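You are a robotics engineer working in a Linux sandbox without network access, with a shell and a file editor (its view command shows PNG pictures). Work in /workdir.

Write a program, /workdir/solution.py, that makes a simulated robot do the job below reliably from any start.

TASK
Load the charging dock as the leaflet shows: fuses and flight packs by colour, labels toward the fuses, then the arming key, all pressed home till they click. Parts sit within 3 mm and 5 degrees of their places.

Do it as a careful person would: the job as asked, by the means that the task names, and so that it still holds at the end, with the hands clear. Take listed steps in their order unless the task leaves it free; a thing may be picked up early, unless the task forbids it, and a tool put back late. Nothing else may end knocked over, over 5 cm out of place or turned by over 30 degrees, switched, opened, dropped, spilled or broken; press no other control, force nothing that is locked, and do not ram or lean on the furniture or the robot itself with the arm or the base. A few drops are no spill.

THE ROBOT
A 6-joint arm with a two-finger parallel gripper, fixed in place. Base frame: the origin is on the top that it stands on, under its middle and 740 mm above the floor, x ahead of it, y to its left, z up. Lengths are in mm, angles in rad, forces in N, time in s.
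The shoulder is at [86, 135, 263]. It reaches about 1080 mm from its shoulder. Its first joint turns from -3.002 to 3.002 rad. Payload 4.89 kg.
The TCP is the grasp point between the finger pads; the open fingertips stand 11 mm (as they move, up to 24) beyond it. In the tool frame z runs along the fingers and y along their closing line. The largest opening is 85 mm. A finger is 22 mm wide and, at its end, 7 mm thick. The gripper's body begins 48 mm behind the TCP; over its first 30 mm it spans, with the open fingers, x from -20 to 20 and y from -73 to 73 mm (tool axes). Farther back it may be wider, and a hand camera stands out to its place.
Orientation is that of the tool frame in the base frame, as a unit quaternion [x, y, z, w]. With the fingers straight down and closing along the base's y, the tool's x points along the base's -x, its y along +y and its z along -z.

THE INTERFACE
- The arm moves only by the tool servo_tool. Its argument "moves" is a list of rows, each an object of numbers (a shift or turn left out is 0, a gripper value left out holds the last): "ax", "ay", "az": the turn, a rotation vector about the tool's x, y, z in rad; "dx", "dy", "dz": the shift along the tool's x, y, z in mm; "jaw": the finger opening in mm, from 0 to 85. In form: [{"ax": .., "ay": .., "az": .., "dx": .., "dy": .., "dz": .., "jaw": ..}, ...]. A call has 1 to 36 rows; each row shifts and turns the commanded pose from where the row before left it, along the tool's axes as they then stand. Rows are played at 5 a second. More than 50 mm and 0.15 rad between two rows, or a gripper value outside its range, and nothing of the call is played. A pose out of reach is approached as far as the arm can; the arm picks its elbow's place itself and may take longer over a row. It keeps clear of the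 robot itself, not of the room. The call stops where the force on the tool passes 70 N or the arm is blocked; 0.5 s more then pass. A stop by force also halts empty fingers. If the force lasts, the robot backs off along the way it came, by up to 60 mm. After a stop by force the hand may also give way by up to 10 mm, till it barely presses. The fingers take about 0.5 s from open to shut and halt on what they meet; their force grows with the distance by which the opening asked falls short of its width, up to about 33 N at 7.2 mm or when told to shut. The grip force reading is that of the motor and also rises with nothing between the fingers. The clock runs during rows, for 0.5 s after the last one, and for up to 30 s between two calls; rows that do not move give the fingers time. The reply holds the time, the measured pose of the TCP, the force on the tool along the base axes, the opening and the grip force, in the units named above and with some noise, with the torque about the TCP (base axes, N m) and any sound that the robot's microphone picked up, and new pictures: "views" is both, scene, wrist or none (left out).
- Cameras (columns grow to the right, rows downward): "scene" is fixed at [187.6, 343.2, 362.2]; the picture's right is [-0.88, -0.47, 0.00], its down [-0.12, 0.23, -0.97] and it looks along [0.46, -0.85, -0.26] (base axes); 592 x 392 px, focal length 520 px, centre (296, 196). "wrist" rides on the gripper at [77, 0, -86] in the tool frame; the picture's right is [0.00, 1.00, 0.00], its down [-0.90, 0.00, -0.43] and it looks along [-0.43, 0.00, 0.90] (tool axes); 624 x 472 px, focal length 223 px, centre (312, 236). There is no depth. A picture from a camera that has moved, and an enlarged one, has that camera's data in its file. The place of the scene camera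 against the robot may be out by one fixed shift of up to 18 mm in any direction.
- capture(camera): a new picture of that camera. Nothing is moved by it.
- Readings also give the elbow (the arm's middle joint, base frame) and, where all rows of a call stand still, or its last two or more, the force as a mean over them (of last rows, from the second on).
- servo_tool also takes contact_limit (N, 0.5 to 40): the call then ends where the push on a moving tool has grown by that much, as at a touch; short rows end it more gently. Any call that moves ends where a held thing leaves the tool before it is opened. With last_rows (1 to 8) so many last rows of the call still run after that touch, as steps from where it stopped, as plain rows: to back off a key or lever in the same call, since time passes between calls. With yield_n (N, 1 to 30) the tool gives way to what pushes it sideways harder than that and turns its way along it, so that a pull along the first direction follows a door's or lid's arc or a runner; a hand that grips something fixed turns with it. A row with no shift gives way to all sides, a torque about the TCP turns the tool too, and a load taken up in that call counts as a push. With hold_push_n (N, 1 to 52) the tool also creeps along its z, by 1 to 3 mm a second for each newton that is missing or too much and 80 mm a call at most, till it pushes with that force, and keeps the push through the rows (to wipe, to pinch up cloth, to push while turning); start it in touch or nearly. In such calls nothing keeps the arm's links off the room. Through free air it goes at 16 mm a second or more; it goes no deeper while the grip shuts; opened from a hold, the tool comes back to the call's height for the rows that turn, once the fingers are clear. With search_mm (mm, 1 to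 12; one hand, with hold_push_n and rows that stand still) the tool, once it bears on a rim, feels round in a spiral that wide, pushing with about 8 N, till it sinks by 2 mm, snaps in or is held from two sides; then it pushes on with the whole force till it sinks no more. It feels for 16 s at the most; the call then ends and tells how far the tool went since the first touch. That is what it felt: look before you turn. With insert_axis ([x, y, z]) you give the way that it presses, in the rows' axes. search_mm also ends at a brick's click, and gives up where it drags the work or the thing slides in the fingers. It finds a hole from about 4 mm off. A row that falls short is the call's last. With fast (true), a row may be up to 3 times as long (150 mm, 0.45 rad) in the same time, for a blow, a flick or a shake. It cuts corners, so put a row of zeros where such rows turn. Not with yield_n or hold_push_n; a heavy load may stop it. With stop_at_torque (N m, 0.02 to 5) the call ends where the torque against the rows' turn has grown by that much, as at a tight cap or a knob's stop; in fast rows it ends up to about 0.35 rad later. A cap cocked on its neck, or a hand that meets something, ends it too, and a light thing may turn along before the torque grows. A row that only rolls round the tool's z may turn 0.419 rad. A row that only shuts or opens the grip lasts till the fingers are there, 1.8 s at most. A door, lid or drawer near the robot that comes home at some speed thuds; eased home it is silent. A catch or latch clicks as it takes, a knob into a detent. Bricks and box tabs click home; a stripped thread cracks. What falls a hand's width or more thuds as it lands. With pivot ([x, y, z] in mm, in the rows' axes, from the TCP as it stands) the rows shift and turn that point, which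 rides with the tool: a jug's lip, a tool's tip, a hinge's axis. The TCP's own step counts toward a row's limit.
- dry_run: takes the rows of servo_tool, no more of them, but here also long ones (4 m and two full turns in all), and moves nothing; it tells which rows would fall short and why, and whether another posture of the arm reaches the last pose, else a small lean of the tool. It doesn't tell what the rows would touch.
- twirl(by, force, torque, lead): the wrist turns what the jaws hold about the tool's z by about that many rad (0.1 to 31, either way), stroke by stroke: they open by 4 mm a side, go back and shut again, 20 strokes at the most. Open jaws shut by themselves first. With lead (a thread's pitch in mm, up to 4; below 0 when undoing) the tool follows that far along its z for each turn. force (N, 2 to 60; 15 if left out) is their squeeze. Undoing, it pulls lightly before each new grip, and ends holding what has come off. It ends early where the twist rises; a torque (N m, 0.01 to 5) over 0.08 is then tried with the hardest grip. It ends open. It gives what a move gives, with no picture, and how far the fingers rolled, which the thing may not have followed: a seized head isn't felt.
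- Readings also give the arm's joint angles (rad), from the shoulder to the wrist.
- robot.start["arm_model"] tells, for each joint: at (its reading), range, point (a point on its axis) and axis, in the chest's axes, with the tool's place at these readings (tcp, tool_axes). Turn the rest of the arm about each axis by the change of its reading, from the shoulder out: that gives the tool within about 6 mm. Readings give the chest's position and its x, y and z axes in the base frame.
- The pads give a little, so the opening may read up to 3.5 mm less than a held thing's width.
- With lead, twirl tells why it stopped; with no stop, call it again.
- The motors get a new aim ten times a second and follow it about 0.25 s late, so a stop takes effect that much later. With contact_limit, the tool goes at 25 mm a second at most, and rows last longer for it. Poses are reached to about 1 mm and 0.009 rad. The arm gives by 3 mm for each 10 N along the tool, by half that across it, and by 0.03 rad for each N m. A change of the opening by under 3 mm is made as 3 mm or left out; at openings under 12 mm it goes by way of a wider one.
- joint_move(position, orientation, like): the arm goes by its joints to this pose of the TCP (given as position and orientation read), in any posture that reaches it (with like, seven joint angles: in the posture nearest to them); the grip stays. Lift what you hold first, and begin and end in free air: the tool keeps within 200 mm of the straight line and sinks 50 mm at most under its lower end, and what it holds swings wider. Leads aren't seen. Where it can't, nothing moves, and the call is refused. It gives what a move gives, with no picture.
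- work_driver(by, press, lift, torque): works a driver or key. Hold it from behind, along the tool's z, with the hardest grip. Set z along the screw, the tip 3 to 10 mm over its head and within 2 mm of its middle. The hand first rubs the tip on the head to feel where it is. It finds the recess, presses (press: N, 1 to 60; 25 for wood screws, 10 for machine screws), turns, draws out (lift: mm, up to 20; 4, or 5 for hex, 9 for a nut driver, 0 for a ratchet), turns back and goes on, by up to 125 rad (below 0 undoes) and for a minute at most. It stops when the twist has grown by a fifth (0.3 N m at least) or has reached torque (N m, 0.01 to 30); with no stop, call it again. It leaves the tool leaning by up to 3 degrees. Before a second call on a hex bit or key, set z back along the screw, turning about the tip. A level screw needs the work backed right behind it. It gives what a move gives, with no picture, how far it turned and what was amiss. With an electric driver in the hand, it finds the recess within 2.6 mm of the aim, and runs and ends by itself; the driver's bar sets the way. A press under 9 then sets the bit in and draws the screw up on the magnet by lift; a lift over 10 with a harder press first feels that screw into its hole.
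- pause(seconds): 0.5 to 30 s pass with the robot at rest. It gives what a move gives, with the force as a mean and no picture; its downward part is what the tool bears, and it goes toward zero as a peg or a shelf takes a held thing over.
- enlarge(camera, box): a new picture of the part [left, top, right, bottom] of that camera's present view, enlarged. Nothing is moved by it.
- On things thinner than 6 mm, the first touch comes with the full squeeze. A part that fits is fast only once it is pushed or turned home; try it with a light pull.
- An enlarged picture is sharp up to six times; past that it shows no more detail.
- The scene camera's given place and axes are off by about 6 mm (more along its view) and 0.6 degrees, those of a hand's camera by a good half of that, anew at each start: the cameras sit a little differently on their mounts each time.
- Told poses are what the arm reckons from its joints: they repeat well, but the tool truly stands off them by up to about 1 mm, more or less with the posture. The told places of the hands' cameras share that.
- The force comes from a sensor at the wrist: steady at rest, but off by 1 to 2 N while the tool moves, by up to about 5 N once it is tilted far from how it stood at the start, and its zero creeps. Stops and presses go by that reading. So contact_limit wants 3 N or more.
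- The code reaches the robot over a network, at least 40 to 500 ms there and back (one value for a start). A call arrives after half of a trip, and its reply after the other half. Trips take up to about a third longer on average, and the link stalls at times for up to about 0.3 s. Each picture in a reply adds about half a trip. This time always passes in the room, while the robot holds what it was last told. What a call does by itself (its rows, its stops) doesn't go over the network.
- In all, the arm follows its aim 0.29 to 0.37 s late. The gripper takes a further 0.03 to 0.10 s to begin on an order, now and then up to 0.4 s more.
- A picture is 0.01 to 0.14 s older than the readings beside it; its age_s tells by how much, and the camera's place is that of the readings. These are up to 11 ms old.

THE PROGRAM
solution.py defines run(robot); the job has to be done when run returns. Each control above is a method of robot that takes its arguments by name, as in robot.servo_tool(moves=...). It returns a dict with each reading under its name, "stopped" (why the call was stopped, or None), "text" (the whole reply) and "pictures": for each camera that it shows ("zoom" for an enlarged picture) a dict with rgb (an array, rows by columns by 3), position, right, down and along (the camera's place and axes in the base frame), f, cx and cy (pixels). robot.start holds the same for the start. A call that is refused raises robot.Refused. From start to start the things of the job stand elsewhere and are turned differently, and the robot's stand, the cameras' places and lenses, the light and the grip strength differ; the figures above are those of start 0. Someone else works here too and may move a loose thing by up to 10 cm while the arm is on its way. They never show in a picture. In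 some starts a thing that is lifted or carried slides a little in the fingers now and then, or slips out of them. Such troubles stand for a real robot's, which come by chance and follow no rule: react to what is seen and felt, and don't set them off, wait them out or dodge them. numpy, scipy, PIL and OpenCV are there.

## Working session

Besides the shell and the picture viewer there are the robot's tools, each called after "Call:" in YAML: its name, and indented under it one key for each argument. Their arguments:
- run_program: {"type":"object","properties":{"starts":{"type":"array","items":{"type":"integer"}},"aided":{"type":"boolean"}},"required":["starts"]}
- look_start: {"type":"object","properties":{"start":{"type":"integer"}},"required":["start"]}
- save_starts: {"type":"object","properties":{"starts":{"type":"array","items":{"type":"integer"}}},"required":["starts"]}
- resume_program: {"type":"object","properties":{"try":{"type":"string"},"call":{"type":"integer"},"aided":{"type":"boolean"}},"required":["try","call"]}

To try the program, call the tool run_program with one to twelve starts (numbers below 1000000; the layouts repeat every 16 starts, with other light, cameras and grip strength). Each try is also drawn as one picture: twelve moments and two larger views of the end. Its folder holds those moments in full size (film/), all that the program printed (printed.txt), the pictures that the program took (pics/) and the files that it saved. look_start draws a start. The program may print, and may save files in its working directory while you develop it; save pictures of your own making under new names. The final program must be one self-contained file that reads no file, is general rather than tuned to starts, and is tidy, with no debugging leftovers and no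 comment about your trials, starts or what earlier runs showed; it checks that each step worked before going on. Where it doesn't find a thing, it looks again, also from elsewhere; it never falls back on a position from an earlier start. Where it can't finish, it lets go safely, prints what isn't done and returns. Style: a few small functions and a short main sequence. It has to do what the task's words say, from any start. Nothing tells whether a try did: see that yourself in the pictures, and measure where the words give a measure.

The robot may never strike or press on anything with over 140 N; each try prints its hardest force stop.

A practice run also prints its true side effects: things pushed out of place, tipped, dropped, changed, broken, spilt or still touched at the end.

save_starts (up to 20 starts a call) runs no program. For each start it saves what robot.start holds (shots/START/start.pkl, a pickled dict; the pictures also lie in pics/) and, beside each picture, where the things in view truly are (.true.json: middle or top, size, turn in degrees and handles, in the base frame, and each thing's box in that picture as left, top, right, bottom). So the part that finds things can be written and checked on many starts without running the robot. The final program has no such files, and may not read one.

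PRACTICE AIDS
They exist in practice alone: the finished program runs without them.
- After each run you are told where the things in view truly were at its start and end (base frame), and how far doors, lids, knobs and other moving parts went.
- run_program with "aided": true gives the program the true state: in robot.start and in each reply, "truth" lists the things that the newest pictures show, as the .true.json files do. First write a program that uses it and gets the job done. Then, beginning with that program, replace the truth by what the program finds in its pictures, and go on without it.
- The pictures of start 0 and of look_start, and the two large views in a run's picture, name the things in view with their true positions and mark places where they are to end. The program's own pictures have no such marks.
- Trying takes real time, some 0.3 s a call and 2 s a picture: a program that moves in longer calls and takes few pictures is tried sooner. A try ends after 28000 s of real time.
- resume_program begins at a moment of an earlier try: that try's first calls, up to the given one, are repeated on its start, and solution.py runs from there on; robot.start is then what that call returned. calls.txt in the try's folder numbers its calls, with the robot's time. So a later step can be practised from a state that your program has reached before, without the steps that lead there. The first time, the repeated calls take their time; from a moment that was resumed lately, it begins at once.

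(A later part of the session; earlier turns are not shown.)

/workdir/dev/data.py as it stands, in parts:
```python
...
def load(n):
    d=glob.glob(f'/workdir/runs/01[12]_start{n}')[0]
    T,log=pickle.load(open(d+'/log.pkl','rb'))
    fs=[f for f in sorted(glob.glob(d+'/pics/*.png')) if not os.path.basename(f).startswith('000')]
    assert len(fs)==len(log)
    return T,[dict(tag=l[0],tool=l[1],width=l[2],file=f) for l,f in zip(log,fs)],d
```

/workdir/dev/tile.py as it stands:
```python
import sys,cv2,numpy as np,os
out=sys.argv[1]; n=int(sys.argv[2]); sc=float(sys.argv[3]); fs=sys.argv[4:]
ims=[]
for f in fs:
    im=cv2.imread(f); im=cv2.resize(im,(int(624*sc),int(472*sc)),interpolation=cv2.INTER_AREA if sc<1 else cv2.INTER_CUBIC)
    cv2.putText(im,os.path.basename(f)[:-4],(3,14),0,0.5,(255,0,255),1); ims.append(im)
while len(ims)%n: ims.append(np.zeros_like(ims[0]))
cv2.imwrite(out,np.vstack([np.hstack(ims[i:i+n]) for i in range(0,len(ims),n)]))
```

View /tmp/o.png

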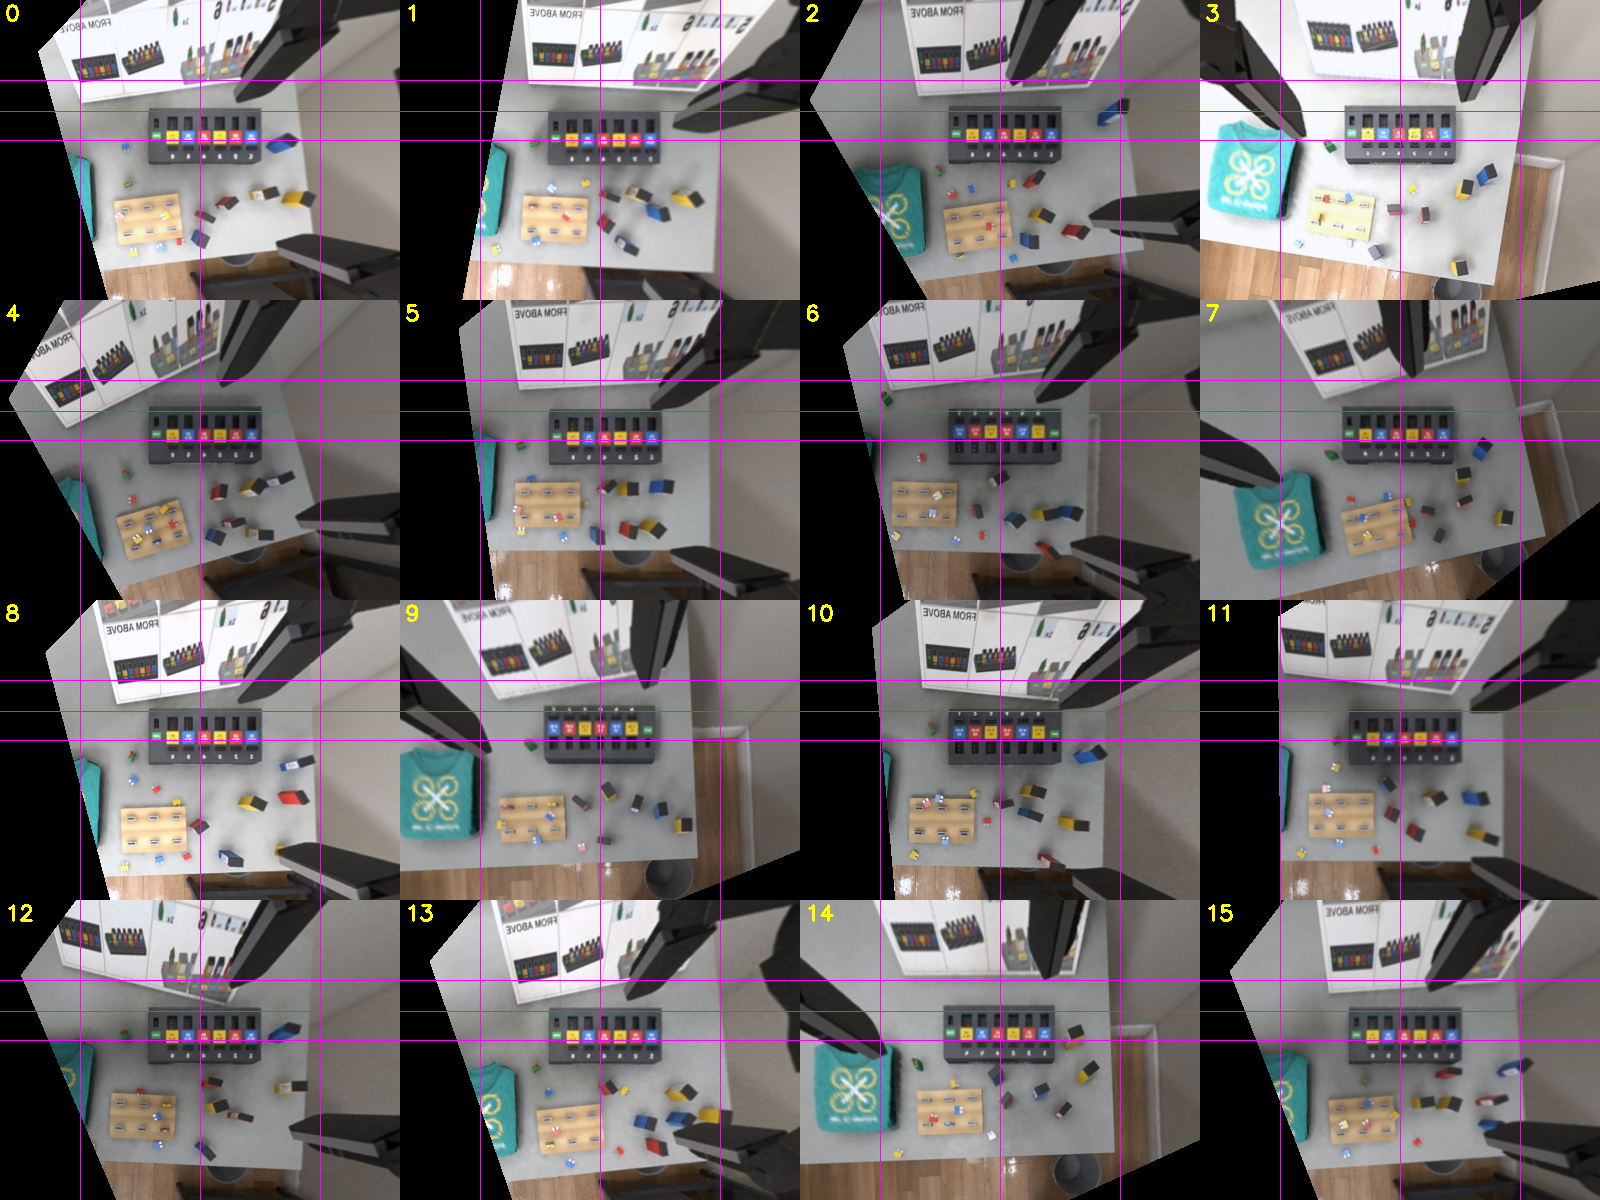

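```bash
cd /workdir && grep -rn -i "click\|heard" runs/*/printed.txt runs/*/log.txt runs/*/calls.txt | cut -c1-330 | head -20; for r in 008 009 010; do echo == $r; tail -45 runs/${r}_start2/printed.txt | cut -c1-200; done | tail -90
```

```text
runs/010_start2/printed.txt:16:[ 0.15 -1.07  1.23] [ 1.9 -3.3 10.2] ['heard'] None
runs/013_start35/printed.txt:1:Trying again for the blue fuse of channel 1: the blue fuse of channel 1 did not click.
runs/013_start36/log.txt:11:      heard thud, thud, thud, thud
runs/013_start36/log.txt:18:      heard thud
contact_force: [-0.8, 1.9, 1.7]
torque: [-0.12, -0.07, 0.05]
width: 18.8
grip_force: 27.9
joint angles: [-0.211, 0.873, 0.0, 1.525, 2.634, 2.138, 1.152]
elbow: [380.1, -62.0, 535.9]
joints allow a turn about the tool's z of: [1.92, -4.189]
chest position: [-0.0, -0.1, 263.0]
chest axes: [[1.0, 0.0, 0.0], [0.0, 1.0, 0.0], [0.0, 0.0, 1.0]]
stopped in row 6: the force on the tool changed by as much as was asked; the commanded pose now lies on the row's line, as far along as the tool got
push p [ 780.2 -151.    72.3] err [ 0.1 -0.1  1. ] [-1.  4. -2.] F [-0.5, 1.3, 3.5] w 18.8 27.7  43.3 {"joints allow a turn about the tool's z of": [1.92, -4.189]}
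push p [ 780.2 -150.9   72.2] err [0.1 0.  1.9] [-4.  4. -2.] F [-1.6, 1.8, 5.2] w 18.8 28.6  44.3 {"joints allow a turn about the tool's z of": [1.92, -4.189]}
push p [ 780.2 -150.8   72.2] err [0.1 0.1 2.9] [-4.  3. -3.] F [-2.3, 2.0, 7.5] w 18.8 28.2  45.2 {"joints allow a turn about the tool's z of": [1.92, -4.189]}
push p [ 780.2 -150.8   72.1] err [0.1 0.1 3.8] [-7.  3. -3.] F [-2.7, 2.1, 9.6] w 18.8 27.8  46.2 {"joints allow a turn about the tool's z of": [1.92, -4.189]}
push p [ 780.2 -150.7   72.1] err [0.1 0.2 4.8] [-8.  1. -3.] F [-3.3, 2.4, 11.8] w 18.8 27.9  47.1 {"joints allow a turn about the tool's z of": [1.92, -4.189]}
push p [ 780.3 -150.7   72. ] err [0.2 0.2 5.7] [-10.   2.  -5.] F [-4.4, 2.3, 13.7] w 18.8 27.7  48.0 {"joints allow a turn about the tool's z of": [1.92, -4.189]}
push p [ 780.3 -150.6   72. ] err [0.2 0.3 6.7] [-11.   1.  -4.] F [-5.4, 2.5, 15.7] w 18.8 28.0  48.9 {"joints allow a turn about the tool's z of": [1.92, -4.189]}
push p [ 780.4 -150.6   71.9] err [0.3 0.3 7.6] [-13.  -1.  -5.] F [-5.9, 2.7, 17.8] w 18.8 27.8  49.9 {"joints allow a turn about the tool's z of": [1.92, -4.189]}
 p [ 779.  -150.3  106.2] err [-0.4  0.6 -8.2] [2. 5. 2.] F [-0.9, 1.3, -0.1] w 28.0 0.0  53.3 {"joints allow a turn about the tool's z of": [1.92, -4.189]}
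[{'name': 'blue fuse', 'centre': [763.0, -199.0, 39.0], 'size': [19.0, 5.0, 19.0], 'yaw': -157.0, 'tilt': 90, 'foot_top_z': [36.0, 41.0]}, {'name': 'blue fuse', 'centre': [672.0, 81.0, 3.0], 'size': [
== 009
  up p [ 779.1 -149.1   76.2] err [ 0.4 -0.1 -0.2] [ 0. -0. -1.] F [-1.2, 1.4, 0.1] w 18.8 27.8  45.4 {}
probe p [ 778.7 -149.    72.1] err [-0.   0.   5.2] [-3. -0. -0.] F [-0.7, 0.8, 1.2] w 18.8 27.9 stopped in row 7: the force on the tool changed by as much a 47.5 {}
   ==> 0.4 -2 [ 0.42 -2.02  7.73]
  up p [ 778.8 -149.3   75.2] err [ 0.1 -0.3 -0.2] [ 0. -0. -1.] F [-0.1, 1.3, 0.3] w 18.8 28.4  48.7 {}
  up p [ 779.1 -153.6   76.2] err [-0.2 -0.6 -0.2] [ 0. -0. -1.] F [-0.8, 1.5, 0.3] w 18.8 27.6  49.8 {}
probe p [ 779.2 -153.3   72.4] err [-0.1 -0.3  5.5] [ 0. -0. -1.] F [-1.1, 1.4, 0.9] w 18.8 28.2 stopped in row 7: the force on the tool changed by as much a 51.8 {}
   ==> 0.4 2 [0.52 2.31 8.03]
  up p [ 779.2 -153.4   75.3] err [ 0.  -0.1 -0.1] [ 0. -0. -1.] F [-0.5, 0.7, 0.6] w 18.8 28.3  52.7 {}
  up p [ 778.6 -151.3   76.4] err [-0.5  0.7  0. ] [ 0. -0. -1.] F [-0.6, 1.0, 0.2] w 18.8 27.7  53.6 {}
probe p [ 779.  -152.    72.1] err [-0.1 -0.   5.2] [ 0. -0. -1.] F [-1.1, 1.3, 0.5] w 18.8 27.8 stopped in row 7: the force on the tool changed by as much a 55.6 {}
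   ==> 0.4 1 [0.54 0.99 7.73]
  up p [ 779.2 -152.2   75.5] err [ 0.2 -0.2  0.1] [ 0. -0. -1.] F [-0.8, 1.7, 0.1] w 18.8 27.6  56.7 {}
  up p [ 779.3 -149.8   76.4] err [0.4 0.2 0. ] [ 0. -0. -1.] F [-0.5, 1.1, 0.3] w 18.8 27.9  57.6 {}
probe p [ 779.3 -149.8   71.8] err [0.4 0.2 4.9] [-1. -1.  0.] F [-0.7, 0.7, 1.5] w 18.8 27.3 stopped in row 8: the force on the tool changed by as much a 59.9 {}
   ==> 0.4 -1 [-0.06 -1.15  7.43]
  up p [ 779.4 -149.7   75.2] err [ 0.1  0.1 -0.2] [0. 0. 1.] F [-1.1, 1.1, -0.1] w 18.8 27.6  61.0 {}
  up p [ 776.8 -151.7   76.2] err [-0.2 -0.4 -0.2] [0. 0. 1.] F [-0.3, 1.1, 0.4] w 18.8 27.7  61.9 {}
probe p [ 776.7 -150.8   71.8] err [-0.3  0.5  4.9] [0. 0. 1.] F [-0.1, 1.4, 0.4] w 18.8 27.7 stopped in row 9: the force on the tool changed by as much a 64.3 {}
   ==> 2.4 0 [ 2.65 -0.51  7.43]
  up p [ 776.7 -151.1   75.1] err [ 0.  -0.3 -0.3] [0. 0. 1.] F [-0.6, 1.7, -0.2] w 18.8 27.2  65.4 {}
  up p [ 781.  -150.4   76.2] err [ 0.   0.3 -0.2] [0. 0. 1.] F [-0.6, 1.7, -0.5] w 18.8 27.9  66.5 {}
probe p [ 780.8 -150.9   71.9] err [-0.2 -0.2  5. ] [-1.  1. -2.] F [-1.1, 1.8, 0.4] w 18.8 27.6 stopped in row 8: the force on the tool changed by as much a 68.7 {}
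   ==> -1.6 0 [-1.4   0.15  7.53]
  up p [ 781.2 -150.9   75. ] err [ 0.4  0.  -0.4] [0. 0. 1.] F [-0.6, 1.1, -0.1] w 18.8 28.0  69.8 {}
  up p [ 777.8 -151.5   77.2] err [-0.2 -0.4  0.8] [0. 0. 1.] F [-0.2, 1.8, 0.1] w 18.8 28.4  70.9 {}
probe p [ 777.8 -151.2   71.5] err [-0.2 -0.1  4.6] [-1. -1.  0.] F [-0.6, 1.0, 1.2] w 18.8 28.0 stopped in row 8: the force on the tool changed by as much a 73.5 {}
   ==> 1.4 0 [1.62 0.03 7.13]
  up p [ 777.7 -151.    74.9] err [-0.1  0.2 -0.5] [0. 0. 1.] F [-1.0, 1.5, 0.2] w 18.8 28.1  74.6 {}
  up p [ 778.9 -150.9   76.9] err [-0.1  0.1  0.5] [0. 0. 1.] F [-1.1, 1.4, -0.5] w 18.8 28.3  75.5 {}
probe p [ 778.8 -150.8   72.2] err [-0.2  0.2  5.3] [-1. -1.  0.] F [-0.2, 0.6, 0.8] w 18.8 27.1 stopped in row 7: the force on the tool changed by as much a 77.6 {}
   ==> 0.4 0 [ 0.57 -0.22  7.83]
  up p [ 778.9 -151.    75.5] err [ 0.1 -0.2  0.1] [0. 0. 0.] F [-0.8, 1.5, -0.5] w 18.8 28.0  78.7 {}
probe p [ 779.3 -150.8   72.1] err [0.3 0.2 6.7] [0. 0. 0.] F [-1.0, 1.5, 1.0] w 18.8 27.8 stopped in row 6: the force on the tool changed by as much a 80.6 {}
push p [ 779.3 -150.7   72.1] err [0.  0.1 1.5] [-3. -0. -0.] F [-1.4, 1.4, 2.9] w 18.8 27.4  81.8 {}
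push p [ 779.3 -150.6   71.1] err [0.  0.2 2. ] [-5. -0. -0.] F [-1.7, 1.5, 5.5] w 18.8 27.7  82.7 {}
push p [ 779.4 -150.6   70.9] err [0.1 0.2 3.3] [-5. -1. -3.] F [-1.9, 1.7, 6.5] w 18.8 27.9  83.6 {}
push p [ 779.3 -150.6   70.7] err [0.  0.2 4.6] [-6. -5.  1.] F [-0.7, 2.3, 8.2] w 18.8 27.7  84.5 {}
push p [ 779.4 -150.6   69.8] err [0.1 0.2 5.2] [-10.  -3.  -2.] F [-3.5, 2.4, 11.6] w 18.8 27.5  85.5 {}
push p [ 779.3 -150.6   69.7] err [0.  0.2 6.6] [-11.  -7.  -1.] F [-2.9, 3.3, 13.9] w 18.8 27.1  86.4 {}
push p [ 779.2 -150.8   69.4] err [-0.1  0.   7.8] [-14.  -8.  -4.] F [-3.8, 2.6, 15.6] w 18.8 27.8  87.3 {}
push p [ 779.5 -151.4   68.9] err [ 0.2 -0.6  8.8] [-17.  -6.  -5.] F [-6.5, 1.3, 17.4] w 18.8 27.6  88.2 {}
push p [ 779.3 -151.3   67.3] err [ 0.  -0.5  8.7] [-18.  -7.  -6.] F [-5.9, 1.0, 18.2] w 18.8 28.2  89.1 {}
push p [ 779.2 -151.1   66. ] err [-0.1 -0.3  8.9] [-16.  -7.  -6.] F [-6.1, 1.0, 18.4] w 18.8 27.7  90.0 {}
 p [ 779.  -150.8  105.3] err [-0.4  0.1 -9.1] [-1. -1.  3.] F [-0.6, 0.8, -0.4] w 28.0 0.1  93.0 {}
[{'name': 'blue fuse', 'centre': [782.0, -172.0, 50.0], 'size': [19.0, 5.0, 19.0], 'yaw': 7.0, 'tilt': 7, 'foot_top_z': [40.0, 60.0]}, {'name': 'blue fuse', 'centre': [672.0, 81.0, 3.0], 'size': [19.0
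== 010
  up p [ 779.3 -148.8   78.2] err [ 0.2  0.9 -0.2] [0. 0. 0.] F [-0.8, 0.8, 0.2] w 18.8 27.6  41.1 {}
  up p [ 778.6 -150.1   73.5] err [-0.5 -0.4  0.1] [0. 0. 0.] F [-0.6, 0.8, 0.5] w 18.8 27.9  42.8 {}
[ 0.67 -0.95  9.13]
[ 0.69 -0.85  8.63] [ 0.5 -0.8  1.6] [] None
[ 0.64 -0.44  8.23] [ 0.6 -1.2  2.5] [] None
[ 0.73 -0.55  7.23] [ 0.6 -1.   4. ] [] None
[ 0.61 -0.63  6.83] [ 0.5 -1.1  4.6] [] None
[ 0.61 -0.63  6.83] [ 0.9 -1.2  5.2] [] None
[ 0.5  -0.72  6.53] [ 1.6 -1.8  7.1] [] None
[ 0.39 -0.81  6.23] [ 2.3 -1.5  8.8] [] None
[ 0.16 -0.98  5.13] [ 1.8 -1.9  9.7] [] None
[ 0.06 -0.96  5.03] [ 3.  -2.  11.3] [] None
[ 0.05 -1.06  4.63] [ 3.8 -2.4 12.8] [] None
[ 0.05 -1.06  4.73] [ 3.9 -2.4 13.6] [] None
[-0.05 -1.05  4.33] [ 4.2 -2.6 14.8] [] None
[ 0.15 -1.07  1.23] [ 1.9 -3.3 10.2] ['heard'] None
[-0.05 -1.05  1.13] [ 3.8 -2.5 11.1] [] None
[ 0.15 -1.07  1.13] [ 1.6 -3.  12.5] [] None
[-0.06 -1.15  1.03] [ 5.3 -3.  14.7] [] None
[ 0.04 -1.16  0.93] [ 3.4 -3.4 16.4] [] None
[-0.05 -1.75  0.13] [ 3.6 -4.  17.5] [] None
 p [ 778.9 -151.3  105.8] err [-0.5 -0.4 -8.6] [ 0. -1.  6.] F [-1.2, 1.6, -0.1] w 28.0 0.1  62.9 {}
[{'name': 'blue fuse', 'centre': [782.0, -171.0, 46.0], 'size': [19.0, 5.0, 19.0], 'yaw': 8.0, 'tilt': 1, 'foot_top_z': [37.0, 56.0]}, {'name': 'blue fuse', 'centre': [672.0, 81.0, 3.0], 'size': [19.0
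```

```bash
cd /workdir && python3 - <<'E'
import glob,json,os,numpy as np
fs=sorted(glob.glob('runs/013_start35/pics/*_zoom.json'))
out=[]
for f in fs:
    j=json.load(open(f)); 
    if j['f']<0: continue
    out.append((os.path.basename(f)[:3],round(j['f']),np.round(j['position']).tolist(),np.round(j['along'],2).tolist()))
for o in out:
    if abs(o[3][2])<0.5 or o[1]>0 and o[2][2]<110: print(o)
E
```

```text
('254', 1297, [867.0, -57.0, 63.0], [0.9, -0.14, -0.41])
('396', 1337, [655.0, -477.0, 96.0], [0.56, 0.32, -0.76])
('398', 1337, [620.0, -415.0, 98.0], [0.56, 0.32, -0.76])
('433', 1305, [871.0, -57.0, 77.0], [0.86, -0.14, -0.49])
```

```bash
cd /workdir && ls runs/013_start35/pics | grep png | tr '\n' ' ' | tail -c 700; P=runs/013_start35/pics; python3 dev/tile.py /tmp/o.png 2 1 $P/25[0-3]_wrist.png $P/254_zoom.png $P/43[0-2]_wrist.png $P/433_zoom.png
```

```text
zoom.png 313_zoom.png 315_zoom.png 317_zoom.png 319_zoom.png 321_zoom.png 324_zoom.png 327_zoom.png 329_zoom.png 331_zoom.png 333_zoom.png 335_zoom.png 337_zoom.png 340_wrist.png 342_wrist.png 344_wrist.png 346_wrist.png 348_wrist.png 350_wrist.png 352_wrist.png 355_zoom.png 357_zoom.png 359_zoom.png 361_zoom.png 363_zoom.png 365_zoom.png 367_zoom.png 369_zoom.png 371_zoom.png 373_zoom.png 375_zoom.png 378_zoom.png 381_wrist.png 383_wrist.png 385_wrist.png 387_wrist.png 389_wrist.png 391_wrist.png 393_wrist.png 396_zoom.png 398_zoom.png 407_zoom.png 414_zoom.png 417_zoom.png 419_zoom.png 421_zoom.png 423_zoom.png 432_wrist.png 433_zoom.png 439_zoom.png 446_zoom.png 448_zoom.png 450_zoom.png 
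```

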